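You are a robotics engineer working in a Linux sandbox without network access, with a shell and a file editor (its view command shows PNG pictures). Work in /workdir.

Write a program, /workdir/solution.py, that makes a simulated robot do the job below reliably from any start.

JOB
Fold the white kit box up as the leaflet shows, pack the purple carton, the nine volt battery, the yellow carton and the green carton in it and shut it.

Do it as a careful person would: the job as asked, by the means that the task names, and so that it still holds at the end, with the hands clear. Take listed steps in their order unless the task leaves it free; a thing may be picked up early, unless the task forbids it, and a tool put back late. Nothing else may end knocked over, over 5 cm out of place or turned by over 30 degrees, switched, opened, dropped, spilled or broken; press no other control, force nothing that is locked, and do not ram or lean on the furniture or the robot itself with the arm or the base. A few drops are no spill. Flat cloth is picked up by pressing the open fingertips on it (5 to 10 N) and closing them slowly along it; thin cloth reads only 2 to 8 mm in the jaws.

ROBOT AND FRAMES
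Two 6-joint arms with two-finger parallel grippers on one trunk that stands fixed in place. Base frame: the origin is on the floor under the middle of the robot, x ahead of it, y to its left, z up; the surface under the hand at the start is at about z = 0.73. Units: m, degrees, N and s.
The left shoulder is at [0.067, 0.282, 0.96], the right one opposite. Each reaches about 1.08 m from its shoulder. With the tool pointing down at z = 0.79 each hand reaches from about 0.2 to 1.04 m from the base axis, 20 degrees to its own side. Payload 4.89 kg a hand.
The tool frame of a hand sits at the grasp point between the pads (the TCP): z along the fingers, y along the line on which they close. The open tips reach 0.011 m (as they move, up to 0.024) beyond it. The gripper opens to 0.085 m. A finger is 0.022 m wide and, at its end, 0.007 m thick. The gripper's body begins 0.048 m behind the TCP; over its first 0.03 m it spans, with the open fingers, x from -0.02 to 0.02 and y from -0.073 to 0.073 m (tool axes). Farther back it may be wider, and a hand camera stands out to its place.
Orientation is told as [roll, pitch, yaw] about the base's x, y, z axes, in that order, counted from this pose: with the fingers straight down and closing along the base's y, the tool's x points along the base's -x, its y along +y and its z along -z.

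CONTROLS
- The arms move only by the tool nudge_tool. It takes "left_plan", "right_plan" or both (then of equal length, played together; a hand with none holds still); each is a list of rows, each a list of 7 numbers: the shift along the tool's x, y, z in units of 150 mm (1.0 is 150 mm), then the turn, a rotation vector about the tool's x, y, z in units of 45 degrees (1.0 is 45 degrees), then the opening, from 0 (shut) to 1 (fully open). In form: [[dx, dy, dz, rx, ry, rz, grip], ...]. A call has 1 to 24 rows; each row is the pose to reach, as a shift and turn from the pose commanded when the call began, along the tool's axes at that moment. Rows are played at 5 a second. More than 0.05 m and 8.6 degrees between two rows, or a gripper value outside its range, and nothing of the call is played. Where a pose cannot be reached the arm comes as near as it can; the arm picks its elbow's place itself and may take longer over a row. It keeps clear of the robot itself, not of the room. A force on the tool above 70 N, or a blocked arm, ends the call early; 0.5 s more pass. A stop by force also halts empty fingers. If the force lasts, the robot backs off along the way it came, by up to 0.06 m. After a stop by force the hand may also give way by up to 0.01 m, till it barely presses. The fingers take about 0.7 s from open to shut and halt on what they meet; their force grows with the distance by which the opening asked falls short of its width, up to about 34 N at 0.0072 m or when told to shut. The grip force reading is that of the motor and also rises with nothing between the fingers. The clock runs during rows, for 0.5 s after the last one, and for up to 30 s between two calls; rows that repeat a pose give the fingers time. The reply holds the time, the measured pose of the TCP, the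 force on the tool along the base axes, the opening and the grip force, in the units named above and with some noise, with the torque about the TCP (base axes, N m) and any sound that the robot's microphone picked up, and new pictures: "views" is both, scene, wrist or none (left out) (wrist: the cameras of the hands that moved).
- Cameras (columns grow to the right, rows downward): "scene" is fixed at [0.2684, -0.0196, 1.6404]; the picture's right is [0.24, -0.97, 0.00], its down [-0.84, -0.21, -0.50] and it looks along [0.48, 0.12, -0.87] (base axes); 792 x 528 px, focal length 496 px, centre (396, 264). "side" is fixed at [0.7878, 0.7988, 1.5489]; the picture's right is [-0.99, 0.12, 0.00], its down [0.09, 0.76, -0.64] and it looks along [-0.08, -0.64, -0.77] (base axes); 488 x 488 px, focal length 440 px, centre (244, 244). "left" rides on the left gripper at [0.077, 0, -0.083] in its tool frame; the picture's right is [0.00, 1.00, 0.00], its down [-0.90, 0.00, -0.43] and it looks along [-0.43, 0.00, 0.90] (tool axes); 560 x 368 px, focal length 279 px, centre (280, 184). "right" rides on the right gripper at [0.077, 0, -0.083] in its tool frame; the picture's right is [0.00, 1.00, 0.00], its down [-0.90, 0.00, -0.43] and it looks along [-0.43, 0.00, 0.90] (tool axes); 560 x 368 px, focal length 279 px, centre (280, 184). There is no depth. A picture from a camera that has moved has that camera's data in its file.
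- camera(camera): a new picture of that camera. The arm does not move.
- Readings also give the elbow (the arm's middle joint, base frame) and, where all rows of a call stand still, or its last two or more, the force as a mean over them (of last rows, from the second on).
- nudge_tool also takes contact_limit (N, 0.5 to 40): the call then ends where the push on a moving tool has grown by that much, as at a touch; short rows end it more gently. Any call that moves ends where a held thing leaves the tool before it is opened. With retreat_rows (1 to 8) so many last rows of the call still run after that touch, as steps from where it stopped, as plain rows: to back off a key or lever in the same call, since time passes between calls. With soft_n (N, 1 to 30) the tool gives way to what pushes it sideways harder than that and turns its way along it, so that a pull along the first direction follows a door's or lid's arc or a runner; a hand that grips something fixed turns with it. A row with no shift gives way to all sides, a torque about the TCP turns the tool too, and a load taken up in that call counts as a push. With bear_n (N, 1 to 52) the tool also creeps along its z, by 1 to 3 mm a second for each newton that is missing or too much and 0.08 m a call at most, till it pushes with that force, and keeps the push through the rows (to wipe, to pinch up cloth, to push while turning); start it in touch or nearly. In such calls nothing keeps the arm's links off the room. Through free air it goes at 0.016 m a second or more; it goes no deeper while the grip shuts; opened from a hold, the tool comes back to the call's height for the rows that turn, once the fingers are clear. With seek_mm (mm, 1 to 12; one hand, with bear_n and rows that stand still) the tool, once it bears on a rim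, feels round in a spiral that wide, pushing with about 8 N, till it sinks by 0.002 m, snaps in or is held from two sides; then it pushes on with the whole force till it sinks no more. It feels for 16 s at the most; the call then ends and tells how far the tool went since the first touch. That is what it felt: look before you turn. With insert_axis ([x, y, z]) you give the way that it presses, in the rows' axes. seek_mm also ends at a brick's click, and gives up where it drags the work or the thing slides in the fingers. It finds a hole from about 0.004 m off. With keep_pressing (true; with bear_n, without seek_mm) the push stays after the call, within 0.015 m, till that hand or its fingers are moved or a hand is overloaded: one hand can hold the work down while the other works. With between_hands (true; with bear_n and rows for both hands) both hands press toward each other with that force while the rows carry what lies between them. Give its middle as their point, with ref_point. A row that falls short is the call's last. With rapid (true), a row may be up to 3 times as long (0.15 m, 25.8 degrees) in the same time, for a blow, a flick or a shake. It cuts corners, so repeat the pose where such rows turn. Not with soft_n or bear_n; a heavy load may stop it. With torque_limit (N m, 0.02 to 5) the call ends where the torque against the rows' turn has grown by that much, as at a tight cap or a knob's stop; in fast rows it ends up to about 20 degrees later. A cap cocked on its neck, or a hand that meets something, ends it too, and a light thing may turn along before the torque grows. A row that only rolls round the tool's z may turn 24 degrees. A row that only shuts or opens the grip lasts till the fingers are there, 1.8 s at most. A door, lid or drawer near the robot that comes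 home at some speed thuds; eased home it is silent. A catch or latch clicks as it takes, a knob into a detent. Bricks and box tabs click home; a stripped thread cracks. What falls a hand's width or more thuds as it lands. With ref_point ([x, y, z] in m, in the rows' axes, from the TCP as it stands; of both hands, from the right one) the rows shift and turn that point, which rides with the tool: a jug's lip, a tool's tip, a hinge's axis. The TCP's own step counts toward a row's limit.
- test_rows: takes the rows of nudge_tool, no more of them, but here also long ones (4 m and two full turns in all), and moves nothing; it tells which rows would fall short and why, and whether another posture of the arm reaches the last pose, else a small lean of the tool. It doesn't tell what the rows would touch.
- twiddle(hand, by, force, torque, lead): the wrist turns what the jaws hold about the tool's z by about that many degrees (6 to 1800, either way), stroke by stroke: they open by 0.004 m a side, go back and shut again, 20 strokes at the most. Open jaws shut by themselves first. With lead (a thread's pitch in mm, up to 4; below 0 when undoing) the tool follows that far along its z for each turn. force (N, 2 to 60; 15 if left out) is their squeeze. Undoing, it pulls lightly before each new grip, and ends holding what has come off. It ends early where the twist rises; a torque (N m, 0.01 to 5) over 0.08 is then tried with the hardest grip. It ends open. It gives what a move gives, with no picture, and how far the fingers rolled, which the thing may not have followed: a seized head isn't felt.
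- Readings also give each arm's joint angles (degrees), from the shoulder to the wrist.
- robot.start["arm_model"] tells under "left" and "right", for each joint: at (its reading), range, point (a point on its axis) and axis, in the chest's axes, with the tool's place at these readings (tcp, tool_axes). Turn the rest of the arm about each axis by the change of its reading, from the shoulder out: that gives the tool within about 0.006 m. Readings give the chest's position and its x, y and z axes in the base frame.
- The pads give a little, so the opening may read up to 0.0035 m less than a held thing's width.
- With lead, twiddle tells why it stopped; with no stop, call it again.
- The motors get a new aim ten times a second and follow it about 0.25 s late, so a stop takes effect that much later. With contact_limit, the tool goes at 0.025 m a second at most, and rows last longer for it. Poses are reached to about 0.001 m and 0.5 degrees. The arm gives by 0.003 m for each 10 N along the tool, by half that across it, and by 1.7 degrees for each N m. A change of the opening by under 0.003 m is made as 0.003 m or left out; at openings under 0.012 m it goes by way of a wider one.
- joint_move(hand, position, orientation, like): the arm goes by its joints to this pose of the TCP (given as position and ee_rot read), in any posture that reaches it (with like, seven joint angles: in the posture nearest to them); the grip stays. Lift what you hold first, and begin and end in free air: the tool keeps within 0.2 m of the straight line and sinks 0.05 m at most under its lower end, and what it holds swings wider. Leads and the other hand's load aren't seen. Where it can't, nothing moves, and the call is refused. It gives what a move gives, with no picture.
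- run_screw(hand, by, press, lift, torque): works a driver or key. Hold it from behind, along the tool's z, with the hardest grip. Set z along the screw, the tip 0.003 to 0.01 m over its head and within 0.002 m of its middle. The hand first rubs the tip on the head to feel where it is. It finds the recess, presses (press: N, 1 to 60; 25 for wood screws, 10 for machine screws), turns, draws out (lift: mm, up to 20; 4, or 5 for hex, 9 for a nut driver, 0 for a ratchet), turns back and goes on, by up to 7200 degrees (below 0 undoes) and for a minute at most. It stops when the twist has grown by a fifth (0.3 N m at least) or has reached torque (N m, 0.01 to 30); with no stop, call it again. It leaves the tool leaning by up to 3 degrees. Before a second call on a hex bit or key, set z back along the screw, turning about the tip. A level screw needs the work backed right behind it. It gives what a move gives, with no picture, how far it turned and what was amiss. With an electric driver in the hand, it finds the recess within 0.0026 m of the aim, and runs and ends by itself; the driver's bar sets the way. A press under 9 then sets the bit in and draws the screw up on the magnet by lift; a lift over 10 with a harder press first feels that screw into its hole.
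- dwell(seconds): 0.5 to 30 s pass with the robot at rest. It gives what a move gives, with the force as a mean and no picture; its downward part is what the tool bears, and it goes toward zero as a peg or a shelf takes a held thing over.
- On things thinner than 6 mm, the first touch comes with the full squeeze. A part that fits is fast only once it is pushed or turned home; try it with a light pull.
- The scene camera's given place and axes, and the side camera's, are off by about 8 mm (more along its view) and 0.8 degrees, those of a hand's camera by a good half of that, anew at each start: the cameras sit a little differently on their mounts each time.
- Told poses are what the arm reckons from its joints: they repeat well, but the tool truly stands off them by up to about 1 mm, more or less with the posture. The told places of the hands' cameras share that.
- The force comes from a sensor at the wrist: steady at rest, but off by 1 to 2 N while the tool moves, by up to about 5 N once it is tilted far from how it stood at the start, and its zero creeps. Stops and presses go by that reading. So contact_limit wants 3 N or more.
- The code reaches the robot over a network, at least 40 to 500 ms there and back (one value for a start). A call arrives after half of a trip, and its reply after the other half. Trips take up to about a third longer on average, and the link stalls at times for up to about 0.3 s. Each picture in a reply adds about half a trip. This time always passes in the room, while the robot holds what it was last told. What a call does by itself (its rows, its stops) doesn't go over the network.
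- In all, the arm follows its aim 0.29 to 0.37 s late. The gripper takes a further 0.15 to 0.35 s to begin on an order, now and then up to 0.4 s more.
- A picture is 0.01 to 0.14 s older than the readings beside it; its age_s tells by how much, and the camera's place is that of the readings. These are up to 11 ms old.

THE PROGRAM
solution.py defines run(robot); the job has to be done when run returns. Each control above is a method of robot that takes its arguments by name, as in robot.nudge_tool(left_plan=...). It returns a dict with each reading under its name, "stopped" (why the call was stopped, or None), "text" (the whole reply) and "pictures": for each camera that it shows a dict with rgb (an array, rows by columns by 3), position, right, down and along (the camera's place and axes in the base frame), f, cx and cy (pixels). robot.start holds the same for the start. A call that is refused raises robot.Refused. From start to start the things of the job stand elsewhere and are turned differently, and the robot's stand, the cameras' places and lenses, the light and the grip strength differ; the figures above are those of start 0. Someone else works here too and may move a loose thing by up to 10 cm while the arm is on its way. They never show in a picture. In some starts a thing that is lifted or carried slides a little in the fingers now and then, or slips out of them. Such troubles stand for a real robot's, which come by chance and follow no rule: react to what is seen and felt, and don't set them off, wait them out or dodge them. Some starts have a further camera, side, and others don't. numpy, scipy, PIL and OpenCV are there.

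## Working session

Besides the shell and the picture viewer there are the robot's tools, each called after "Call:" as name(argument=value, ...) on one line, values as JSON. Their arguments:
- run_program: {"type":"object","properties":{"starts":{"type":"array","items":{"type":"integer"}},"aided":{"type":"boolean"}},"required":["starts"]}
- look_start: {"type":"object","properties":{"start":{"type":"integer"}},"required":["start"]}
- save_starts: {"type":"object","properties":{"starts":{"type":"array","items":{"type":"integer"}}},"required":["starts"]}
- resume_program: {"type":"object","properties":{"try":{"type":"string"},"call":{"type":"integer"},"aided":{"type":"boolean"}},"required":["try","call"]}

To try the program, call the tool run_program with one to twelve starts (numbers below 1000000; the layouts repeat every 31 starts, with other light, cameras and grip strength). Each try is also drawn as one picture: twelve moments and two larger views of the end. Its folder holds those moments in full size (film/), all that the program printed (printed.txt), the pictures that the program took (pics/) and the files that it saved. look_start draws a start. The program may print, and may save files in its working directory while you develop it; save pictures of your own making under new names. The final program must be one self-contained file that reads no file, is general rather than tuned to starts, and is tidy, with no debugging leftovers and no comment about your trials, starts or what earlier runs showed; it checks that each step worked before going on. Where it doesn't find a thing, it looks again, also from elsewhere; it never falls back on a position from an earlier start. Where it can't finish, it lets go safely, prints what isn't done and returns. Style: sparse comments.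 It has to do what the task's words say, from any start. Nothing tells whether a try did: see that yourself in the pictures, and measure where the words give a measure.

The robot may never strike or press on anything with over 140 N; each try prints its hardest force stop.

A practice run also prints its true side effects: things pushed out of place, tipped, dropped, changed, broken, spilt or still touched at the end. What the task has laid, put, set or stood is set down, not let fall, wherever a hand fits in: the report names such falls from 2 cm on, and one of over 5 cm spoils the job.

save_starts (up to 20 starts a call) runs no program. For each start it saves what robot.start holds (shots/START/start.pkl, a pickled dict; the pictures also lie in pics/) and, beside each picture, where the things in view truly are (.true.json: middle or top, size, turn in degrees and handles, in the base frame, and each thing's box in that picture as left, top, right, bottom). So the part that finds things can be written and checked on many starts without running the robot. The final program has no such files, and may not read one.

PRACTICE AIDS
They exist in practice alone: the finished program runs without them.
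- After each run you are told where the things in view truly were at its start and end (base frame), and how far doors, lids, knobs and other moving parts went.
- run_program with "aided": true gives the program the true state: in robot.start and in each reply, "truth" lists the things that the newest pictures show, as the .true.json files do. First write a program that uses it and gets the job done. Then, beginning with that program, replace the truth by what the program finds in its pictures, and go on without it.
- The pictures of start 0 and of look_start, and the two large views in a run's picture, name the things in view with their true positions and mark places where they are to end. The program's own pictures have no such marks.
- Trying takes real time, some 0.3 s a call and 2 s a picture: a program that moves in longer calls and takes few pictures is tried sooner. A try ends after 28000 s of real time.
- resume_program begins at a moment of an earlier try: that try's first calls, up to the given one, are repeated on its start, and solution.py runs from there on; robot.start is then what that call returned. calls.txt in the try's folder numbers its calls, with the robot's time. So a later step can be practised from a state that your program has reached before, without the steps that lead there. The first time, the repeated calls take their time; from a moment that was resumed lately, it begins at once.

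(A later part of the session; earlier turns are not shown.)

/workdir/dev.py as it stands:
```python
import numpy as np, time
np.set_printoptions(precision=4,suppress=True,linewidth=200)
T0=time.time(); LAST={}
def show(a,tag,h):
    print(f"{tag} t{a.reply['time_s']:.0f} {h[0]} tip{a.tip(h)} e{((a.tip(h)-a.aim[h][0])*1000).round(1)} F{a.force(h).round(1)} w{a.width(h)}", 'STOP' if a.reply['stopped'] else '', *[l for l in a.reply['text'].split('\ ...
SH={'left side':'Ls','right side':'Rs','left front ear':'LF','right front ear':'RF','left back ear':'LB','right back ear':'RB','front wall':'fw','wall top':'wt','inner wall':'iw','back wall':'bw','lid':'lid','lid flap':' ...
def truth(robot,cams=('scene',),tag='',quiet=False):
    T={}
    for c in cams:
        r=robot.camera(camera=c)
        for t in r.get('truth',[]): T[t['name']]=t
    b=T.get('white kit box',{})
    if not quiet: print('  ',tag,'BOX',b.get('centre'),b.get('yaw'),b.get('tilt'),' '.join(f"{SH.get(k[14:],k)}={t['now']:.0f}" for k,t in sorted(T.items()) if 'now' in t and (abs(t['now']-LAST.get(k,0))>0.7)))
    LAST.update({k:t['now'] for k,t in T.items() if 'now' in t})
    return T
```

```bash
cd /workdir && sed -n 1,420p job.py
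```

```text
from collections import namedtuple
from sight import *

OVERHANG = 0.065  # from the table's edge to the middle of the box while it is folded
WORK = np.array([(-0.14, -0.19), (-0.02, -0.26), (0.02, -0.26), (0.04, -0.19), (0.135, -0.14), (0.17, -0.03),
                 (0.185, 0.2), (0.07, 0.33), (0, 0.355), (-0.14, 0.33)])
SURVEY = [(0.62, 0.24, 1.03, 5), (0.86, 0.30, 1.02, -5), (0.72, 0.42, 1.0, 0)]
FURTHER = [(0.68, 0.16, 1.03, 0), (0.86, 0.44, 1.0, -10), (0.55, 0.38, 1.0, 0), (0.84, 0.19, 1.02, -12)]

# For each fold: which hand works, where and how it leans; then where the other holds, its camera side, lean and opening.
Stage = namedtuple("Stage", "worker point lean spot camera_side tilt opening")
STAGES = {
    "far side": Stage("front", (0.153, -0.03), (0, 0), (-0.042, -0.03), (-1, 0), (-25, 0), 0.07),
    "near side": Stage("back", (-0.135, 0), (-40, 0), (0.03, 0), (-1, 0), (20, 0), OPEN),
    "front ears": Stage("front", (0.135, -0.1), (0, 0), (0, 0.15), (0, 1), (0, 0), 0.07),
    "back ears": Stage("back", (0.135, 0.1), (0, 0), (0, -0.15), (0, -1), (0, 0), 0.07),
    "front": Stage("front", (0, -0.2), (0, 0), (0, 0.022), (0, 1), (0, 27), 0.06),
    "far wing": Stage("back", (0.14, 0.22), (0, 0), (-0.042, 0.22), (-1, 0), (-25, 0), 0.07),
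    "near wing": Stage("front", (-0.122, 0.22), (-40, 0), (0.03, 0.22), (-1, 0), (20, 0), 0.07),
    "flap": Stage("back", (0, 0.34), (0, 0), (0, 0.18), (0, -1), (0, -20), 0.07),
    "back": Stage("back", (-0.085, 0.118), (-50, 0), (0, 0), (0, -1), (0, -15), 0.06),
}
TRAY_STAGES, LID_STAGES = list(STAGES)[:5], list(STAGES)[5:]
SLOTS = [(-0.036, 0.026), (-0.036, -0.034), (0.036, -0.03), (0.036, 0.028)]
GRIP_HEIGHT = 0.0065


def casting(box, name):
    """The reach to spare in this fold and the hand that works; the hands swap if that helps a short reach."""
    stage = STAGES[name]
    work = box.at(*stage.point), box.tool(lean=stage.lean)
    hold = box.at(*stage.spot), box.tool(stage.camera_side, stage.tilt)
    wrists = [tip - 0.266 * rot[:, 2] for tip, rot in (work, hold)]

    def spare(worker):
        uncrossed = SIDE[worker] * (wrists[0] - wrists[1])[1] + 0.06
        return min(reach_margin(worker, *work), reach_margin(OTHER[worker], *hold), uncrossed, 0.015)

    usual = getattr(box, stage.worker)
    worker = max((usual, OTHER[usual]), key=spare)
    return spare(worker), worker


def best_shift(home):
    """The least move along the table's edge that brings the lid within reach."""
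    shifted = [home.moved(0, -shift) for shift in np.arange(0, 0.111, 0.01)]
    return max(((min(casting(box, name)[0] for name in LID_STAGES), box) for box in shifted), key=lambda pair: pair[0])


class Bench:
    """Keeps track of the box and the things on the table, and moves them."""

    def __init__(self, robot):
        self.robot, self.arms = robot, Arms(robot)
        self.lenses = {hand: Lens() for hand in HANDS}
        self.items, self.folded = make_items(), []
        self.table = self.box = self.home = self.carrier = None

    def view(self, hand):
        return View(self.robot.camera(camera=hand)["pictures"][hand], self.lenses[hand], self.arms.width(hand))

    def overlook(self, x, y, z, lean):
        a = self.arms
        a.play({h: a.route(h, np.array([x, y * SIDE[h], z]), tool(-X, lean * X), OPEN, 1.0) + [()] * 3 for h in HANDS},
               step=0.045)
        a.sync(*HANDS)
        return [self.view(hand) for hand in HANDS]

    def survey(self):
        """Finds the blank, calibrates the wrist cameras on it, and maps the table."""
        a = self.arms
        views = [view for pose in SURVEY for view in self.overlook(*pose)]
        box, match = spot_box(views, box_edges())
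        for pose in FURTHER:
            if match < 0.4:
                views += self.overlook(*pose)
                box, match = spot_box(views, box_edges())
        if match < 0.4:
            raise Trouble("the flat box was not found")
        middle = np.minimum(box.at(0, 0.07), [0.8, np.inf, TABLE])
        for hand in HANDS:
            aside = a.aim[hand]
            for yaw, height in (75, 0.2), (0, 0.15), (-75, 0.2):
                ahead = heading(yaw * SIDE[hand])
                a.arrive(hand, (within_reach(hand, middle + 0.02 * ahead + height * Z, tool(-ahead)), tool(-ahead)), step=0.045)
                views.append(self.view(hand))
            a.go(hand, (np.array([0.66, 0.42 * SIDE[hand], 1.0]), DOWN), step=0.045)
        balance(views, box)
        self.box, agreement = fit_box(views, box, box_edges(), list(self.lenses.values()))
        if agreement < 0.6:
            raise Trouble("the box's outline was not clear")
        self.table = Table(views, self.box)
        for item in self.items:
            if not self.spot(item, views):
                self.search(item)

    def spot(self, item, views, close=False):
        hits = [(match, pose) for view in views for match, pose in item.sightings(view, item.lift, not close)
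                if match > 0.65 and self.table.inside(np.append(pose[:2], 0)) > 0
                and (not close or np.linalg.norm(pose[:2] - item.pose[:2]) < 0.16)]
        if hits:
            item.pose = max(hits, key=lambda hit: hit[0])[1]
        return bool(hits)

    def search(self, item):
        if not any(self.spot(item, self.overlook(*pose)) for pose in SURVEY + FURTHER):
            raise Trouble(f"the {item.name} was not found")

    def locate(self, *hands):
        views, edges = [self.view(hand) for hand in hands], box_edges(self.folded)
        box, agreement = fit_box(views, self.box, edges)
        for pose in [None] + FURTHER * (len(hands) == 2):
            if agreement < 0.55:
                views = views if pose is None else self.overlook(*pose)
                box, agreement = fit_box(views, spot_box(views, edges, self.box)[0], edges)
        if agreement < 0.55:
            raise Trouble("the box's edges were not found")
        self.box = box
        return box

    def headroom(self, hand):
        """A height at which this hand passes over the box."""
        return TABLE + (0.22 if "back" in self.folded and hand == self.box.back else 0.1)

    def rest(self, *hands):
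        """Each hand waits at its end of the box, with its camera on it."""
        a, home, ways = self.arms, self.home, {}
        for hand in hands:
            end, y = (-1, -0.26) if hand == home.front else (1, 0.42)
            side = unit([-0.4, end])
            tip, rot = home.at(-0.08, y, 0.15), home.tool(side, 12 * side)
            if np.linalg.norm(a.aim[hand][0] - tip) > 0.005:
                ways[hand] = a.route(hand, tip, rot, OPEN, self.headroom(hand)) + [()] * 3
        if ways:
            a.play(ways, step=0.045)
            a.sync(*ways)

    def press(self, hand, spot, rot, opening):
        """Sets the open fingertips down on the card."""
        a = self.arms
        tip = self.box.at(*spot, CARD + PAD * np.linalg.norm(rot[:2, 2]))
        a.arrive(hand, *a.route(hand, tip + 0.02 * Z, rot, opening, TABLE + 0.1))
        if not a.touch(hand, -0.032 * Z, 5):
            raise Trouble("no card under the holding hand")

    def let_go(self, hand):
        a = self.arms
        a.sync(hand)
        a.arrive(hand, (a.aim[hand][0] + 0.025 * Z,), (a.aim[hand][0] + 0.1 * Z,), check=False)

    def drag(self):
        """Slides the box to its place under two fingertips."""
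        a, box = self.arms, self.box
        hand = box.front if reach_margin(box.front, box.o, DOWN) > 0.005 else box.back
        side = -box.y if abs(bearing(box.y)) < 138 and hand == box.front else box.y
        self.press(hand, (0, 0), tool(side), 0.06)
        box = self.locate(OTHER[hand])
        tip, rot, _ = a.aim[hand]
        if np.abs(box.local(tip)[:2]).max() < 0.04:
            turn = Rotation.from_rotvec(np.radians(wrap(self.home.pose[2] - box.pose[2])) * Z).as_matrix()
            a.go(hand, (), (), bear_n=8)
            a.go(hand, (self.home.o + turn @ (tip - box.o), turn @ rot), step=0.008, turn=2, settle=2, bear_n=8)
            self.box = self.home
        self.let_go(hand)

    def square(self):
        """Sees where the box is and, if it is not in its place at the table's edge, brings it there."""
        for _ in range(6):
            self.rest(*HANDS)
            box = self.locate(*HANDS)
            middle, lid = self.home.local(box.o), self.home.local(box.at(0, 0.22))
            if abs(middle[0]) < 0.006 and abs(lid[0]) < 0.009 and abs(middle[1]) < 0.012:
                return box
            self.clear_way()
            self.drag()
        raise Trouble("the box would not slide to its place")

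    def taken(self, home):
        """How far each cell is from where the box will slide and the hands will work."""
        way = np.append(home.pose[:2] - self.box.pose[:2], wrap(home.pose[2] - self.box.pose[2]))
        zone = fill(home.place(WORK))
        for part in np.linspace(0, 1, 8):
            zone |= fill(Frame(self.box.pose + part * way).place(BLANK))
        return distance_to(zone)

    def in_the_way(self, item, taken):
        return lookup(taken, item.corners()).min() < 0.012 or lookup(taken, item.foot) < 0.03

    def parking(self, hand, near, taken, others):
        """The nearest free spot on this hand's side, or None."""
        free = ((taken > 0.055) & (self.table.inside(GRID) > 0.045) & (self.table.leaflet > 0.085)
                & (distance_to(~self.table.bare) > 0.04) & (GRID[..., 1] * SIDE[hand] > 0.08)
                & (np.linalg.norm(GRID[..., :2] - [0.06, 0.42 * SIDE[hand]], axis=-1) < 0.895))
        for foot in others:
            free &= np.linalg.norm(GRID - foot, axis=-1) > 0.1
        spots = GRID[free]
        return spots[np.linalg.norm(spots - near, axis=1).argmin()] if len(spots) else None

    def choose_home(self):
        """Picks the place at the table's edge that is within reach and needs the fewest things moved."""
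        table, options = self.table, []
        for item in self.items:
            table.bare |= fill(item.corners()[:4], 0.03) & table.top
        yaw = bearing(table.along * np.sign(table.along @ self.box.y))
        for along in np.arange(table.end + 0.2, table.end + 0.7, 0.01):
            home = Frame((*((table.edge + OVERHANG) * table.inward + along * table.along)[:2], yaw))
            if table.inside(np.array([home.at(0, -0.225), home.at(0, 0.365)])).min() < 0:
                continue
            lid_reach, lid_home = best_shift(home)
            reach = min(lid_reach, *(casting(home, name)[0] for name in TRAY_STAGES))
            cost = 400 * (0.015 - reach) + 10 * abs(home.at(0, 0.06)[1]) + 10 * np.linalg.norm(lid_home.o - home.o)
            options.append((cost, home))

        def total(option):
            cost, home = option
            taken, feet = self.taken(home), [item.foot for item in self.items]
            for i, item in enumerate(self.items):
                if self.in_the_way(item, taken):
                    spot = self.parking(HANDS[int(item.pose[1] < 0)], feet[i], taken, feet[:i] + feet[i + 1:])
                    cost, feet[i] = (cost + 1.5, feet[i]) if spot is None else (cost + 0.4, spot)
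            return cost

        self.home = min(sorted(options, key=lambda option: option[0])[:18], key=total)[1]

    def clear_way(self):
        if not self.folded:
            taken = self.taken(self.home)
            for item in self.items:
                if self.in_the_way(item, taken):
                    self.park(item)

    def stance(self, item):
        """The best way to take the item: hand, fingertip, orientation and the width gripped."""
        box, options = self.box, []
        room = self.table.leaflet
        if "back" in self.folded:
            room = np.minimum(room, distance_to(fill(box.place(np.array([(x, y) for x, y in CORNERS[:4, :2]]) * [0.17, 0.14] + [0, 0.17]))))
        for hand in HANDS:
            for turn in 0, 90, 180, 270:
                ahead, width = heading(item.pose[2] + turn), item.size[1 if turn % 180 == 0 else 0]
                for lean in (0, 10, 20, 30) if abs(bearing(ahead)) < 130 else ():
                    rot = tool(-ahead, -lean * ahead)
                    tip = item.foot + (item.lift + GRIP_HEIGHT + 0.6 * PAD * np.sin(np.radians(lean))) * Z
                    reach = min(reach_margin(hand, tip - gap * rot[:, 2], rot) for gap in (0, 0.1))
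                    bulk = tip + np.array([(0.105, 0, -0.12), (0, 0.075, -0.06), (0, -0.075, -0.06)]) @ rot.T
                    cost = (lean / 30 + 0.8 * (turn % 180 > 0) + abs(bearing(ahead)) / 400
                            + abs(wrap(bearing(ahead) - bearing(-self.arms.aim[hand][1][:, 0]))) / 600
                            + 200 * max(0, 0.012 - reach) + 50 * max(0, 0.025 - lookup(room, bulk).min())
                            - 2 * SIDE[hand] * np.clip(item.pose[1] / 0.08, -1, 1))
                    options.append((cost, hand, tip, rot, width))
        return min(options, key=lambda option: option[0])[1:]

    def approach(self, item):
        """Brings a hand just over the item, following it if it has moved."""
        a, gap, before = self.arms, 0.11, None
        for _ in range(9):
            hand, tip, rot, _ = self.stance(item)
            self.rest(OTHER[hand])
            height = self.headroom(hand) if hand != before else a.aim[hand][0][2] * (gap > 0.1)
            a.arrive(hand, *a.route(hand, tip - gap * rot[:, 2], rot, OPEN, height))
            before = hand
            if not self.spot(item, [self.view(hand)], close=True):
                if gap < 0.1:
                    gap = 0.11
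                    continue
                self.search(item)
                before = None
                continue
            stance = self.stance(item)
            settled = stance[0] == hand and np.linalg.norm(stance[1] - tip) < 0.025 and np.abs(stance[2] - rot).max() < 0.3
            if settled and gap < 0.1:
                return stance
            gap = 0.06 if settled else 0.11
        raise Trouble(f"no hand could be brought over the {item.name}")

    def take(self, item):
        """Lifts the item; returns the hand, the width gripped and the fingertips' height over the item's base."""
        a = self.arms
        for _ in range(5):
            hand, tip, rot, width = self.approach(item)
            opening = min(OPEN, width + (0.013 if item.lift else 0.026))
            ready = tip - (tip_reach(width) - tip_reach(opening)) * rot[:, 2]
            a.go(hand, (ready - 0.05 * rot[:, 2], rot, opening))
            if a.go(hand, (ready,), step=0.005, settle=1, contact_limit=5):
                a.grip(hand, width - 0.006)
                self.carrier, height = hand, a.tip(hand)[2] - TABLE - item.lift
                if abs(a.width(hand) - width) < 0.0035 and self.carry([(a.aim[hand][0] + 0.03 * Z,)], width, step=0.008):
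                    return hand, width, height
            self.release(hand, opening)
        raise Trouble(f"the {item.name} could not be picked up")

    def carry(self, way, width, **options):
        """False if the thing has slipped out."""
        a, hand = self.arms, self.carrier
        return a.arrive(hand, *way, laden=True, **options) and a.width(hand) > width - 0.0035

    def release(self, hand, opening):
        a = self.arms
        a.grip(hand, opening, check=False)
        self.carrier = None
        a.arrive(hand, (a.aim[hand][0] - 0.07 * a.aim[hand][1][:, 2],), check=False)

    def set_down(self, item, goal, rot, hold, clearance):
        """Carries the item to `goal`, a point of the surface it is to lie on, and feels it down. False after a slip."""
        a, (hand, width, height) = self.arms, hold
        way, across = a.route(hand, goal + (height + 0.06) * Z, rot, None, clearance), unit(rot[:, 0] * [1, 1, 0])
        for low in False, True:
            if not self.carry(way, width, step=0.025 if len(way) > 1 else 0.005):
                break
            tip = a.aim[hand][0]
            item.pose, item.lift = np.append(tip[:2], item.pose[2]), tip[2] - height - TABLE
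            slide = (item.foot - tip) @ across if self.spot(item, [self.view(hand)], close=True) else 0.0
            over = goal - np.clip(slide, -0.025, 0.025) * across
            a.go(hand, (np.append(over[:2], tip[2]),), step=0.005, laden=True)
            way = [(over + (height + 0.012) * Z,)]
            if low:
                a.go(hand, (over + (height - 0.004) * Z,), step=0.002, contact_limit=3, laden=True)
        item.lift = goal[2] - TABLE
        placed = a.width(hand) > width - 0.0035
        self.release(hand, width + 0.008)
        return placed

    def park(self, item):
        """Moves the item to a spot from which it is easy to take."""
        a = self.arms
        for _ in range(4):
            hold = self.take(item)
            hand, taken = hold[0], self.taken(self.home)
            goal = self.parking(hand, item.foot, taken, [other.foot for other in self.items if other is not item])
            if goal is None:  # Leave it where the other hand can take it on.
                inward, y = self.table.inward, -0.08 * SIDE[hand]
                goal = np.array([(self.table.edge + 0.08 - y * inward[1]) / inward[0], y, TABLE])
            if self.set_down(item, goal, a.aim[hand][1], hold, TABLE + 0.05):
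                a.arrive(hand, (None, None, OPEN))
                if self.spot(item, [self.view(hand)], close=True) and not self.in_the_way(item, taken):
                    return self.rest(hand)
        raise Trouble(f"the {item.name} could not be put aside")


class Job(Bench):
    def fold(self, name):
        """One hand holds the card down while the other creases it."""
        a, stage = self.arms, STAGES[name]
        box = self.square()
        worker = casting(box, name)[1]
        holder, rot = OTHER[worker], box.tool(stage.camera_side, stage.tilt)
        self.press(holder, stage.spot, rot, stage.opening)
        a.go(holder, settle=4, bear_n=30, keep_pressing=True, insert_axis=list(rot.T @ -Z))
        if np.linalg.norm(self.locate(worker).o - box.o) > 0.015:
            raise Trouble("the box moved before it was held")
        box = self.box
        if name.endswith(("side", "wing")):
            x, length, top = (HALF_X, SIDE_LENGTH, 166) if name.endswith("side") else (WING_X, WING_LENGTH, 170)
            if name.startswith("far"):
                self.fold_flat(worker, box.at(x, stage.point[1], CARD / 2), -box.x, length, top, -box.x)
            else:
                self.fold_overhanging(worker, box.at(-x, stage.point[1], CARD / 2), box.x, length, top)
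        elif name.endswith("ears"):
            for across in 1, -1:
                self.turn_ear(worker, across, np.sign(stage.point[1]))
        elif name == "front":
            self.raise_front(worker)
            self.roll_over(worker)
            self.seat(worker)
        elif name == "flap":
            # Only creased: its spring against the front wall is what keeps the lid shut.
            self.fold_flat(worker, box.at(0, FLAP_Y, CARD / 2), -box.y, WING_LENGTH, 98, box.y)
        else:
            self.raise_back(worker)
        self.folded.append(name)
        self.rest(worker)
        self.let_go(holder)

    def preload(self, hand, tip, out, push, free, force):
        """Steps the finger against an edge until it bears `force`; returns where it aims and where the edge is."""
        a = self.arms
        for _ in range(7):
            a.go(hand, (tip(out),), settle=2)
            felt = (free - a.force(hand)) @ push
            if felt > force - 1.5:
                return out, (tip(0) - a.tip(hand)) @ push
            out -= np.clip((force - felt) / 3600, 0.001, 0.004 if felt > 2 else 0.003)
        raise Trouble("the card's edge was not felt")

    def prise(self, hand, hinge, push, length, rot, preload=17, angle=38):
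        """Presses on a flat panel's edge and takes it up by friction, so that it stays ajar."""
        a = self.arms

        def tip(out, z):
            return hinge * [1, 1, 0] - push * (out + PAD) + z * Z

        def arc(t):
            return tip(edge - length * (1 - np.cos(t)) - (edge - out) * (1 - 0.7 * np.sin(t)), floor + length * np.sin(t))

        a.arrive(hand, *a.route(hand, tip(length + 0.007, TABLE + 0.02), rot, 0.0, TABLE + 0.09))
        free = a.force(hand)
        touched = a.touch(hand, -0.026 * Z)
        floor = a.aim[hand][0][2]
        if not touched or abs(floor - TABLE) > 0.0027:
            raise Trouble("no bare table beside the card")
        out, edge = self.preload(hand, lambda out: tip(out, floor - 0.0003), length - 0.001, push, free, preload)
        a.go(hand, *[(arc(t),) for t in np.radians(np.linspace(4, angle, 9))], step=0.006, settle=2)
        a.go(hand, (tip(edge + 0.003, floor + length * np.sin(np.radians(angle))),), (tip(edge + 0.005, floor + 0.0008),),
             step=0.012)
        return floor, edge, free

    def overfold(self, hand, hinge, push, length, top, camera_side, leans):
        """Takes a raised panel on to `top` degrees, so that it springs back to about upright."""
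        a = self.arms

        def pose(angle):
            t, rot = np.radians(angle), tool(camera_side, -push * np.interp(angle, [90, 150], leans))
            back = (hinge + (length - 0.0115) * (Z * np.sin(t) - push * np.cos(t))
                    - CARD / 2 * (push * np.sin(t) + Z * np.cos(t)))
            return back - rot[:, 0] * np.sign(rot[:, 0] @ push) * PAD, rot

        a.go(hand, pose(90), settle=2, step=0.006)
        loaded = a.force(hand)
        a.go(hand, *map(pose, np.linspace(90, top, int((top - 90) / 6) + 2)), settle=3, step=0.006)
        if top > 120:
```

```bash
cd /workdir && sed -n 420,640p job.py; cat drive.py
```

```text
        if top > 120:
            self.robot.dwell(seconds=7)
        a.go(hand, *map(pose, np.linspace(top, 75, int((top - 75) / 9) + 2)), (hinge - push * 0.055 + Z * (length + 0.01),),
             settle=3)
        if (a.force(hand) - loaded) @ push < 1.2:
            raise Trouble("the panel did not come up")

    def fold_flat(self, hand, hinge, push, length, top, camera_side):
        a = self.arms
        floor, edge, free = self.prise(hand, hinge, push, length, tool(camera_side))

        def tip(out, z):
            return hinge * [1, 1, 0] - push * (out + PAD) + z * Z

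        _, edge = self.preload(hand, lambda out: tip(out, floor + 0.0008), edge - 0.002, push, free, 6)
        slip = length * np.cos(np.radians(15)) + 0.0005 - edge
        a.go(hand, *[(tip((length - 0.002) * np.cos(t) + 0.0015 * np.sin(t) - slip, floor + length * np.sin(t) - 0.009),)
                     for t in np.radians(np.arange(20, 75, 10))], step=0.005)
        self.overfold(hand, hinge + push * np.clip(slip, -0.003, 0.003), push, length, top, camera_side, (0, 10))

    def fold_overhanging(self, hand, hinge, push, length, top):
        a, way = self.arms, []
        for angle in range(0, 81, 10):
            t, rot = np.radians(angle), tool(-push, -push * (40 - angle * 0.22))
            corner = hinge + length * (Z * np.sin(t) - push * np.cos(t)) - CARD / 2 * (push * np.sin(t) + Z * np.cos(t))
            way.append((corner + 0.011 * rot[:, 2] + PAD * rot[:, 0], rot))
        under, rot = way[0][0] - 0.006 * Z, way[0][1]
        a.arrive(hand, *a.route(hand, under - 0.022 * push, rot, 0.0, TABLE + 0.075))
        a.go(hand, (under,), *way, step=0.006)
        self.overfold(hand, hinge, push, length, top, -push, (22, 20))

    def turn_ear(self, hand, across, along):
        a, box = self.arms, self.box
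        inward, outward = -across * box.x, along * box.y
        pivot, top = box.at(across * HALF_X, along * EAR_Y, 0.016), 165 if along > 0 else 153

        def tip(angle):
            t = np.radians(angle)
            gap = CARD / 2 + PAD * abs(np.cos(t)) + 0.007 * abs(np.sin(t))
            return pivot + 0.038 * (outward * np.cos(t) + inward * np.sin(t)) - gap * (inward * np.cos(t) - outward * np.sin(t))

        a.arrive(hand, *a.route(hand, tip(-62), box.tool(), 0.0, TABLE + 0.085))
        a.go(hand, *[(tip(t),) for t in np.linspace(-50, top, 18)], settle=2)
        if along > 0:
            self.robot.dwell(seconds=7)
        a.go(hand, *[(tip(t),) for t in np.linspace(top, 55, 7)], (tip(55) + 0.07 * Z,))

    def raise_front(self, hand):
        """Kinks the inner wall and pushes the whole front up, so that it stays clear of the table."""
        a, box = self.arms, self.box
        hinge = box.at(0, -HALF_Y, CARD / 2)
        floor, _, _ = self.prise(hand, hinge - 0.053 * box.y, box.y, FRONT_LENGTH - 0.053, tool(-box.y), 16, 36)
        path = [(0.0995, 0.0008), (0.097, 0.009), (0.0935, 0.017), (0.089, 0.026), (0.084, 0.035), (0.076, 0.047),
                (0.066, 0.058), (0.055, 0.064), (0.043, 0.067), (0.015, 0.067), (0.0, 0.068)]
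        way = [(box.at(0, -HALF_Y - out - PAD, floor - TABLE + z),) for out, z in path + [(0.08, 0.072)]]
        a.go(hand, *way[:-1], step=0.005, settle=2)
        a.go(hand, way[-1])

    def roll_over(self, hand):
        """One finger backs the front wall while the other rolls the inner wall over it; then both pinch it down."""
        a, box = self.arms, self.box

        def pose(out, height, lean, width):
            rot = box.tool(lean=(0, -lean))
            return box.at(0, -HALF_Y - out, height) + rot[:, 1] * np.sign(rot[:, 1] @ box.y) * width / 2, rot, width

        a.arrive(hand, pose(0.125, 0.05, 55, 0.04), pose(0.125, 0.033, 55, 0.04))
        for path in ([(0.085, 0.02, 55, 0.04), (0.055, 0.023, 55, 0.04), (0.04, 0.027, 55, 0.04), (0.02, 0.033, 55, 0.042),
                      (0.001, 0.037, 55, 0.046), (0.001, 0.035, 38, 0.048)],
                     [(0.001, 0.031, 23, 0.047), (0.001, 0.027, 13, 0.039), (0.001, 0.024, 8, 0.029)],
                     [(0.001, 0.023, 4, 0.019), (0.001, 0.024, 2, 0.014)], [(-0.0032, 0.026, 0, 0.0)], [(-0.0032, -0.005, 0, 0.0)]):
            a.go(hand, *[pose(*point) for point in path], step=0.005, turn=4, settle=3, check=False)
        a.sync(hand)
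        a.grip(hand, 0.03, check=False)

    def seat(self, hand):
        """Presses the doubled wall down so that its tabs sit in their slots."""
        a, box = self.arms, self.box
        a.arrive(hand, (a.aim[hand][0] + 0.065 * Z,), (box.at(0, -0.0765, 0.067), box.tool(), 0.0), check=False)
        a.touch(hand, -0.02 * Z, 5)
        for force in 20, 35:
            a.go(hand, settle=4, bear_n=force)
            a.sync(hand)
        top = box.local(a.tip(hand))[2]
        a.arrive(hand, (a.aim[hand][0] + 0.03 * Z,), check=False)
        if abs(top - 0.051) > 0.005:
            raise Trouble("the inner wall did not latch")

    def raise_back(self, hand):
        """Hooks the back wall where it overhangs the table and creases it upright."""
        a, box = self.arms, self.box
        rot = box.tool(lean=(-50, 0))

        def tip(angle):
            t = np.radians(angle)
            normal = Z * np.cos(t) - box.y * np.sin(t)
            edge = box.at(-HALF_X, HALF_Y + 0.036 * np.cos(t), CARD / 2 + 0.036 * np.sin(t)) - CARD / 2 * normal
            push = unit(box.x * np.cos(t) + np.tan(np.radians(50)) * normal)
            return (edge - push * (PAD * abs(push @ rot[:, 0]) + 0.007 * abs(push @ rot[:, 1]))
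                    + min(0.011 + angle / 5000, 0.016) * rot[:, 2])

        under = tip(0) - 0.005 * Z
        a.arrive(hand, *a.route(hand, under - 0.026 * box.x, rot, 0.0, TABLE + 0.075))
        a.go(hand, (under,), *[(tip(t),) for t in np.linspace(0, 93, 18)], settle=2)
        self.robot.dwell(seconds=10)
        a.go(hand, *[(tip(t),) for t in np.linspace(90, 28, 7)], (tip(28) - 0.05 * box.x,), (box.at(-0.17, 0.3, 0.1),))

    def pack(self, item):
        a = self.arms
        for _ in range(5):
            box = self.square()
            x, y = SLOTS[self.items.index(item)]
            slot = np.array([x * SIDE[box.back], y, CARD])
            _, _, rot, width = self.approach(item)
            if width > item.size[1] or rot[2, 2] > -0.999:
                self.park(item)
                continue
            hold = self.take(item)
            placed = self.set_down(item, box.place(slot), box.tool(), hold, self.headroom(hold[0]))
            a.arrive(hold[0], (None, None, OPEN))
            if placed and self.spot(item, [self.view(hold[0])], close=True):
                if np.abs(box.local(item.foot) - slot)[:2].max() < 0.007:
                    return
        raise Trouble(f"the {item.name} would not go into its place")

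    def shut(self):
        """The back hand lays the lid over while the front hand stops the box and then tucks the flap in."""
        a, box = self.arms, self.square()
        front, back = box.front, box.back

        def tucking(y, z, lean=0):
            rot = box.tool((0, -1), (0, -lean))
            return box.at(0, y, z) + PAD * rot[:, 0], rot, 0.07

        def behind(angle, along, ahead=0.0, tilt=38):
            wall, lid = np.radians([min(angle, 90), angle])
            rot = box.tool((0, 1), (0, tilt))
            point = box.at(0, HALF_Y + WALL * np.cos(wall) + along * np.cos(lid) + CARD / 2 * np.sin(lid) - ahead,
                           CARD / 2 + WALL * np.sin(wall) + along * np.sin(lid) - CARD / 2 * np.cos(lid))
            return point + PAD * rot[:, 0], rot, 0.07

        def on_lid(slope, along=0.052):
            return behind(180 - slope, along, 0.001, np.clip(slope - 5, 20, 38))

        a.arrive(front, *a.route(front, *tucking(-0.097, 0.044, 35), TABLE + 0.1))
        a.go(front, tucking(-0.0835, 0.044, 35), settle=2)
        tip, rot, width = behind(35, 0.018)
        a.arrive(back, (tip + 0.2 * box.y + 0.04 * Z, rot, width), (tip + 0.16 * box.y,), (tip + 0.02 * box.y,))
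        a.go(back, *[behind(angle, 0.018) for angle in np.linspace(35, 90, 12)], step=0.006, settle=2)
        a.go(back, *[on_lid(slope, np.interp(slope, [21, 60], [0.052, 0.018])) for slope in np.linspace(85, 21, 14)],
             step=0.004, settle=2)
        a.arrive(front, tucking(-0.118, 0.044, 35), tucking(-0.118, 0.076), step=0.012)
        a.go(front, tucking(-0.1, 0.076), tucking(-0.087, 0.063), tucking(-0.078, 0.058), tucking(-0.0705, 0.0555),
             step=0.004, settle=2)
        a.go(back, *map(on_lid, (19, 16, 13, 11, 9, 7, 5, 3)), step=0.002, settle=2, check=False)
        a.go(front, tucking(-0.1, 0.06), step=0.005, settle=2)
        a.go(back, on_lid(3), on_lid(0), settle=2, check=False)
        a.arrive(front, tucking(-0.1, 0.09), tucking(-0.05, 0.078, 15))
        a.go(front, tucking(-0.05, 0.049, 15), step=0.002, settle=2, contact_limit=12)
        self.robot.dwell(seconds=5)
        a.arrive(back, (a.aim[back][0] + 0.1 * Z + 0.05 * box.y,), step=0.015, check=False)
        a.go(front, (a.aim[front][0] + 0.006 * Z,), step=0.002)
        a.go(front, (a.aim[front][0] + 0.05 * Z - 0.08 * box.y,), step=0.01)
        self.rest(*HANDS)
        self.robot.dwell(seconds=3)
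        if not is_shut(self.view(front), self.locate(front)):
            raise Trouble("the lid did not stay down")

    def withdraw(self):
        """Sets down what is carried and draws both hands back the way their fingers point."""
        a = self.arms
        a.sync(*HANDS)
        if self.carrier:
            a.shift(self.carrier, (TABLE - a.aim[self.carrier][0][2]) * Z, step=0.005, contact_limit=4, check=False)
            self.release(self.carrier, min(OPEN, a.width(self.carrier) + 0.012))
        for hand in sorted(HANDS, key=lambda hand: a.force(hand)[2]):
            tip, rot, _ = a.aim[hand]
            if tip[2] < TABLE + 0.1:
                a.arrive(hand, (tip - 0.03 * rot[:, 2],), (tip - 0.03 * rot[:, 2] + 0.08 * Z,), step=0.015, check=False)

    def stand_for_lid(self):
        self.home = best_shift(self.home)[1]

    def stand_for_packing(self):
        self.home = self.home.moved(0.03, 0)

    def steps(self):
        yield "find the box and the things to pack", self.survey
        yield "choose where to fold", self.choose_home
        for name in STAGES:
            if name == LID_STAGES[0]:
                yield "bring the lid within reach", self.stand_for_lid
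            yield f"fold the {name}", lambda name=name: self.fold(name)
        yield "slide the box wholly onto the table", self.stand_for_packing
        for item in self.items:
            yield f"pack the {item.name}", lambda item=item: self.pack(item)
        yield "shut the box", self.shut

    def attempt(self, name, step):
        for _ in range(3):
            try:
                step()
                return True
            except Trouble as trouble:
                print(f"Trying to {name}: {trouble}.")
            try:
                self.withdraw()
            except Trouble as trouble:
                print(f"Drawing back: {trouble}.")
        return False


def run(robot):
    job = Job(robot)
    steps = list(job.steps())
    for done, step in enumerate(steps):
        if not job.attempt(*step):
            print("Not done: " + "; ".join(name for name, _ in steps[done:]) + ".")
            return
    print("The box is folded, packed and shut.")
"""dev driver: logs truth, saves state after each step, can resume"""
import sys,pickle,time,traceback,os
import job,sight,motion
from job import *
from dev import SH
np.set_printoptions(precision=1,suppress=True,linewidth=200)
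class Proxy:
    def __init__(s,r,n=0): s.r=r; s.n=n; s.T={}; s.start=r.start; s.Refused=r.Refused; s.last=r.start; s.fmax=0; s.heard=[]
    def __getattr__(s,k):
        f=getattr(s.r,k)
        def call(**kw):
            s.n+=1; d=f(**kw); s.last=d
            for t in d.get('truth',[]) or []: s.T[t['name']]=t
            for h in HANDS:
                if h+'_wrist_force' in d: s.fmax=max(s.fmax,np.linalg.norm(d[h+'_wrist_force']))
            for l in d['text'].split('\n'):
                if 'heard' in l: s.heard.append(f"{s.n}:{l[6:30]}")
                if 'stopped' in l and 'changed by as much' not in l: s.heard.append(f"{s.n}:{l[:70]}")
            return d
        return call
class Dev(Job):
    LAST={}; LOG=[]
    def angles(s):
        T=s.robot.T; o=' '.join(f"{SH.get(k[14:],k)}={t['now']:.0f}" for k,t in sorted(T.items()) if 'now' in t and abs(t['now']-s.LAST.get(k,0))>1.5)
        s.LAST.update({k:t['now'] for k,t in T.items() if 'now' in t and abs(t['now']-s.LAST.get(k,0))>1.5}); return o
    def view(s,h):
        v=Job.view(s,h); s.LOG.append((s.robot.n,h,s.arms.width(h),list(s.folded),s.robot.last['pictures'][h],dict(s.robot.T),None if s.box is None else s.box.pose,[(i.pose,i.lift) for i in s.items])); return v
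    def locate(s,*h):
        try: b=Job.locate(s,*h)
        finally:
            t=s.robot.T.get('white kit box'); b=s.box
            e=f"err{b.local(np.array(t['centre']))[:2]*1000} {wrap(b.pose[2]-90-t['yaw']):.1f}" if t else ''
            print(f"  #{s.robot.n} loc {''.join(x[0] for x in h)} ag{AG[-1]:.2f}/{len(AG)} {e} off{s.home.local(b.o)[:2]*1000} {wrap(b.pose[2]-s.home.pose[2]):.1f}",s.angles()); AG.clear()
        return b
    def spot(s,item,views,close=False):
        ok=Job.spot(s,item,views,close); t=s.robot.T.get(item.name)
        e=f"err{(item.pose[:2]-t['centre'][:2])*1000} {wrap(item.pose[2]-t['yaw'],180):.0f} z{(t['centre'][2]-TABLE-item.size[2]/2)*1000:.0f}/{item.lift*1000:.0f}" if t and ok else ''
        print(f"  #{s.robot.n} spot {item.name[:4]} {np.round(item.pose[:2],3).tolist() if ok else 'MISS'} {e}"); return ok
    def preload(s,*a):
        r=Job.preload(s,*a); print(f"  preload out{r[0]*1000:.1f} edge{r[1]*1000:.1f}"); return r
    def seat(s,h):
        print('  pinch',s.arms.width(h)); Job.seat(s,h)
AG=[]
_fit=job.fit_box
def fit(*a,**k):
    r=_fit(*a,**k); AG.append(r[1]); return r
job.fit_box=fit
def run(robot,resume=None,until=99,keep=True,cls=Dev):
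    first=0; p=Proxy(robot); j=cls(p)
    if resume:
        first,p.n,state,aim=pickle.load(open(resume,'rb')); j.__dict__.update(state)
    steps=list(j.steps())
    try:
        for k in range(first,min(until,len(steps))):
            name,step=steps[k]; p.fmax=0
            ok=j.attempt(name,step)
            print(f"[{k}] {name} {'ok' if ok else 'FAILED'} call {p.n} t{p.last['time_s']:.0f} F{p.fmax:.0f}",*p.heard,j.angles(),flush=True); p.heard.clear()
            if k==1: print('  home',j.home.pose.round(3).tolist(),'edge',round(j.table.edge,3),'end',round(j.table.end,3))
            if not ok: break
            pickle.dump((k+1,p.n,{a:b for a,b in j.__dict__.items() if a not in('robot','arms')},j.arms.aim),open(f'state{k+1}.pkl','wb'))
    except Exception: print(traceback.format_exc()[-900:])
    if keep: pickle.dump((j.lenses,j.LOG),open('views.pkl','wb'))
```

```bash
cd /workdir; cat vw.py dry.py fake.py; cat solution.py
```

```text
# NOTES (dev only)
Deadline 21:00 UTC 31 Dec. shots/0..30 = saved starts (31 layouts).
import pickle,sys
from job import *
np.set_printoptions(precision=2,suppress=True,linewidth=200)
def load(run):
    L,LOG=pickle.load(open(f'/workdir/runs/{run}/views.pkl','rb'))
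    return {n:dict(n=n,hand=h,view=View(p,L[h],w),folded=f,T=T,pose=pose,items=it,pic=p) for n,h,w,f,p,T,pose,it in LOG}
def tbox(e):
    t=e['T']['white kit box']; return Frame((*t['centre'][:2],t['yaw']+90))
def draw(e,box=None,edges=None,mask=False):
    v=e['view']; im=np.uint8(e['pic']['rgb']).copy()
    if mask: im[v.clear==0,0]=np.minimum(im[v.clear==0,0].astype(int)+50,255)
    if box is not None:
        P,O=edges or box_edges(e['folded']); px,n,found,ins=match_edges(v,box.place(P),O@box.axes,2)
        for p,f,i in zip(v.project(box.place(P)),found,ins):
            if i: cv2.circle(im,tuple(np.int32(p)),1,(0,255,0) if f else (255,0,0),-1)
    cv2.putText(im,str(e['n']),(4,16),0,0.5,(255,255,0),1); return im
def save(ims,cols=3,scale=1):
    ims=list(ims)+[ims[0]*0]*(-len(ims)%cols)
    M=np.vstack([np.hstack(ims[i:i+cols]) for i in range(0,len(ims),cols)])
    cv2.imwrite('/tmp/a.png',cv2.resize(M,None,fx=scale,fy=scale,interpolation=cv2.INTER_AREA)[:,:,::-1])
import sys,io,contextlib,pickle
from fake import *
import job
from job import *
S=pickle.load(open('/tmp/surveys.pkl','rb'))
class Dry(Job):
    def view(s,h): return None
    def locate(s,*h): return s.box
    def spot(s,item,views,close=False): return True
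    def preload(s,hand,tip,out,*a): s.arms.go(hand,(tip(out-0.004),)); return out-0.004,out
    def press(s,hand,spot,rot,opening):
        try: Job.press(s,hand,spot,rot,opening)
        except Trouble: pass
    def overfold(s,*a):
        try: Job.overfold(s,*a)
        except Trouble: pass
    def carry(s,way,width,**o): s.arms.arrive(s.carrier,*way,**o); return True
def make(k):
    b,tb,T=S[k]; r=Fake(); j=Dry(r); j.box,j.table=b,tb
    for it in j.items: it.pose=np.array([*T[it.name]['centre'][:2],T[it.name]['yaw']])
    return r,j
if __name__=='__main__':
  job.is_shut=lambda *a:True
  for k in eval(sys.argv[1]):
    r,j=make(k); j.choose_home()
    print('--- start',k,'home',j.home.pose.round(3),'lid',best_shift(j.home)[1].pose.round(3),'in way',[i.name[0] for i in j.items if j.in_the_way(i,j.taken(j.home))],' '.join(f"{casting(j.home if n in TRAY_STAGES else best_shift(j.home)[1],n)[1][0]}{casting(j.home if n in TRAY_STAGES else best_shift(j.home)[1],n)[0]*1000:.0f}" for n in STAGES))
    if len(sys.argv)>2:
        r.stage='first'; j.square()
        for name,step in list(j.steps())[2:]:
            r.stage=name[-14:]
            try: step()
            except Trouble as e: print(name,e)
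        r.report(sys.argv[2]=='all')
"""Dry run: a robot that follows its rows exactly; logs clearances and reach margins per stage."""
import numpy as np, sys, collections
from scipy.spatial.transform import Rotation as Rot
from motion import *
import clear, kin
GRIP={'link','cam','blk','f1','f2'}
class Fake:
    class Refused(Exception): pass
    def __init__(s):
        s.p={'left':np.array([0.6,0.33,0.95]),'right':np.array([0.6,-0.33,0.95])}; s.R={h:DOWN.copy() for h in HANDS}; s.w={h:0.085 for h in HANDS}
        s.t=0; s.start=s.reply(); s.stage=''; s.log=collections.OrderedDict()
    def reply(s,stopped=None):
        d={'stopped':stopped,'text':'','time_s':s.t,'pictures':{}}
        for h in HANDS:
            d[h+'_position']=s.p[h].copy(); d[h+'_ee_rot']=Rot.from_matrix(s.R[h]@DOWN).as_euler('xyz',degrees=True); d[h+'_width']=s.w[h]+0.005; d[h+'_wrist_force']=np.zeros(3)
        return d
    def note(s):
        C={};L=s.log.setdefault(s.stage,dict(arm=(9,),grip=(9,),left=9,right=9,q6=0,q5=180,low=9))
        for h in HANDS:
            C[h],q,m=clear.caps(h,s.p[h]+tip_reach(s.w[h])*s.R[h][:,2],s.R[h],s.w[h]); L[h]=min(L[h],m); L['low']=min(L['low'],9,*[min(c[0][2],c[1][2])-c[2]-0.73 for k,c in C[h].items() if k not in('f1','f2') and max(c[0][0],c[1][0])>0.6]); L['q6']=max(L['q6'],abs(q[5])); L['q5']=min(L['q5'],q[4],180-q[4])
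        for i,a in C['left'].items():
            for j,b in C['right'].items():
                if np.linalg.norm(a[0]+a[1]-b[0]-b[1])>1.0: continue
                d=clear.segd(*a[:2],*b[:2])-a[2]-b[2]; k='grip' if (i in GRIP or j in GRIP) and not {i,j}&{'upper','elbow','fore'} else 'arm'
                L[k]=min(L[k],(round(float(d),3),i,j))
    def nudge_tool(s,left_plan=None,right_plan=None,**kw):
        P={h:p for h,p in (('left',left_plan),('right',right_plan)) if p}; n=len(next(iter(P.values()))); o={h:(s.p[h].copy(),s.R[h].copy()) for h in P}
        stop=False
        for h in P:
            r=np.vstack([np.zeros(7),P[h]])
            assert np.linalg.norm(np.diff(r[:,:3],axis=0),axis=1).max()*0.15<=0.05,(s.stage,'step')
            rr=Rot.from_rotvec(r[:,3:6]*45,degrees=True); assert np.degrees((rr[:-1].inv()*rr[1:]).magnitude()).max()<=8.6,(s.stage,'turn')
        for i in range(n//2+1 if stop else n):
            for h in P:
                r=np.array(P[h][i]); s.p[h]=o[h][0]+o[h][1]@r[:3]*0.15; s.R[h]=o[h][1]@Rot.from_rotvec(r[3:6]*45,degrees=True).as_matrix(); s.w[h]=r[6]*0.085
            s.t+=0.2
            if i%2==0 or i==n-1: s.note()
            if 'contact_limit' in kw and s.w[h]!=-1 and (s.p[h]+tip_reach(s.w[h])*s.R[h][:,2])[2]<0.7305 : stop=True; break
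        s.t+=0.8
        return s.reply('touch' if stop else None)
    def dwell(s,seconds): s.t+=seconds; return s.reply()
    def camera(s,camera): return s.reply()
    def report(s,every=True):
        for k,L in s.log.items():
          if every or L['arm'][0]<0.03 or L['grip'][0]<0.012 or min(L['left'],L['right'])<0.005 or L['q5']<25 or L['q6']>175: print(f"{k:10s} arm{L['arm']} grip{L['grip']} reach L{L['left']:.3f} R{L['right']:.3f} q6 {L['q6']:.0f} q5 {L['q5']:.0f} low {L['low']:.3f}")
        print('time',round(s.t))
import sys; sys.path.insert(0,'/workdir')
from job import *
np.set_printoptions(precision=1,suppress=True,linewidth=200)
def run(robot):
    j=Job(robot); a=j.arms
    def tb(h='left'):
        T={t['name']:t for t in robot.camera(camera=h)['truth']}
        if 'white kit box' not in T: T={t['name']:t for t in robot.camera(camera='scene')['truth']}
        t=T['white kit box']; j.box=Frame((*t['centre'][:2],t['yaw']+90)); return j.box
    j.overlook(0.62,0.3,1.0,5); b=tb(); j.home=b; j.rest(*HANDS)
    sg=-1
    for n,step,w,side in ((8,0.008,0.06,(0,-1)),(4,0.008,0.06,(0,-1)),(18,0.008,0.06,(0,-1)),(8,0.002,0.06,(0,-1)),(8,0.025,0.06,(0,-1)),(8,0.008,0.0,(0,-1)),(8,0.008,0.06,(-1,0)),(-3,0.008,0.06,(-1,0))):
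        j.press('right',(0,0),b.tool(side),w); t0=a.tip('right')
        if n>0: a.go('right',(),(),bear_n=n); o=dict(bear_n=n)
        else: a.shift('right',n*0.001*Z,settle=2); o={}
        b0=tb(); f0=a.force('right')
        a.shift('right',sg*0.045*X,step=step,**o); f1=a.reply['right_wrist_force']; b=tb()
        print(n,step,w,side,'tip',(a.tip('right')-t0)*1000,'box',(b.o-b0.o)[:2]*1000,b.pose[2]-b0.pose[2],f0,f1); sg=-sg
        j.let_go('right')
    for ang,n,step in ((12,8,0.008),(-12,4,0.008),(12,8,0.016),(-12,-3,0.008)):
        spots={'right':(0,-0.02),'left':(0,0.22)}
        for h in HANDS: j.press(h,spots[h],b.tool((0,SIDE[h])),0.06)
        o=dict(bear_n=n) if n>0 else {}
        if n>0: a.play({h:[(),()] for h in HANDS},**o)
        else: a.play({h:[(a.aim[h][0]+n*0.001*Z,),(),()] for h in HANDS})
        b0=tb('scene'); R=Rotation.from_rotvec(np.radians(ang)*Z).as_matrix(); c=b0.at(0,0.1); f0=[a.force(h) for h in HANDS]
        a.play({h:[(c+R@(a.aim[h][0]-c),R@a.aim[h][1]),()] for h in HANDS},step=step,**o)
        for h in HANDS: j.let_go(h)
        b=tb(); print('two',ang,n,step,(b.at(0,0.1)-c)[:2]*1000,b.pose[2]-b0.pose[2],*f0)
```

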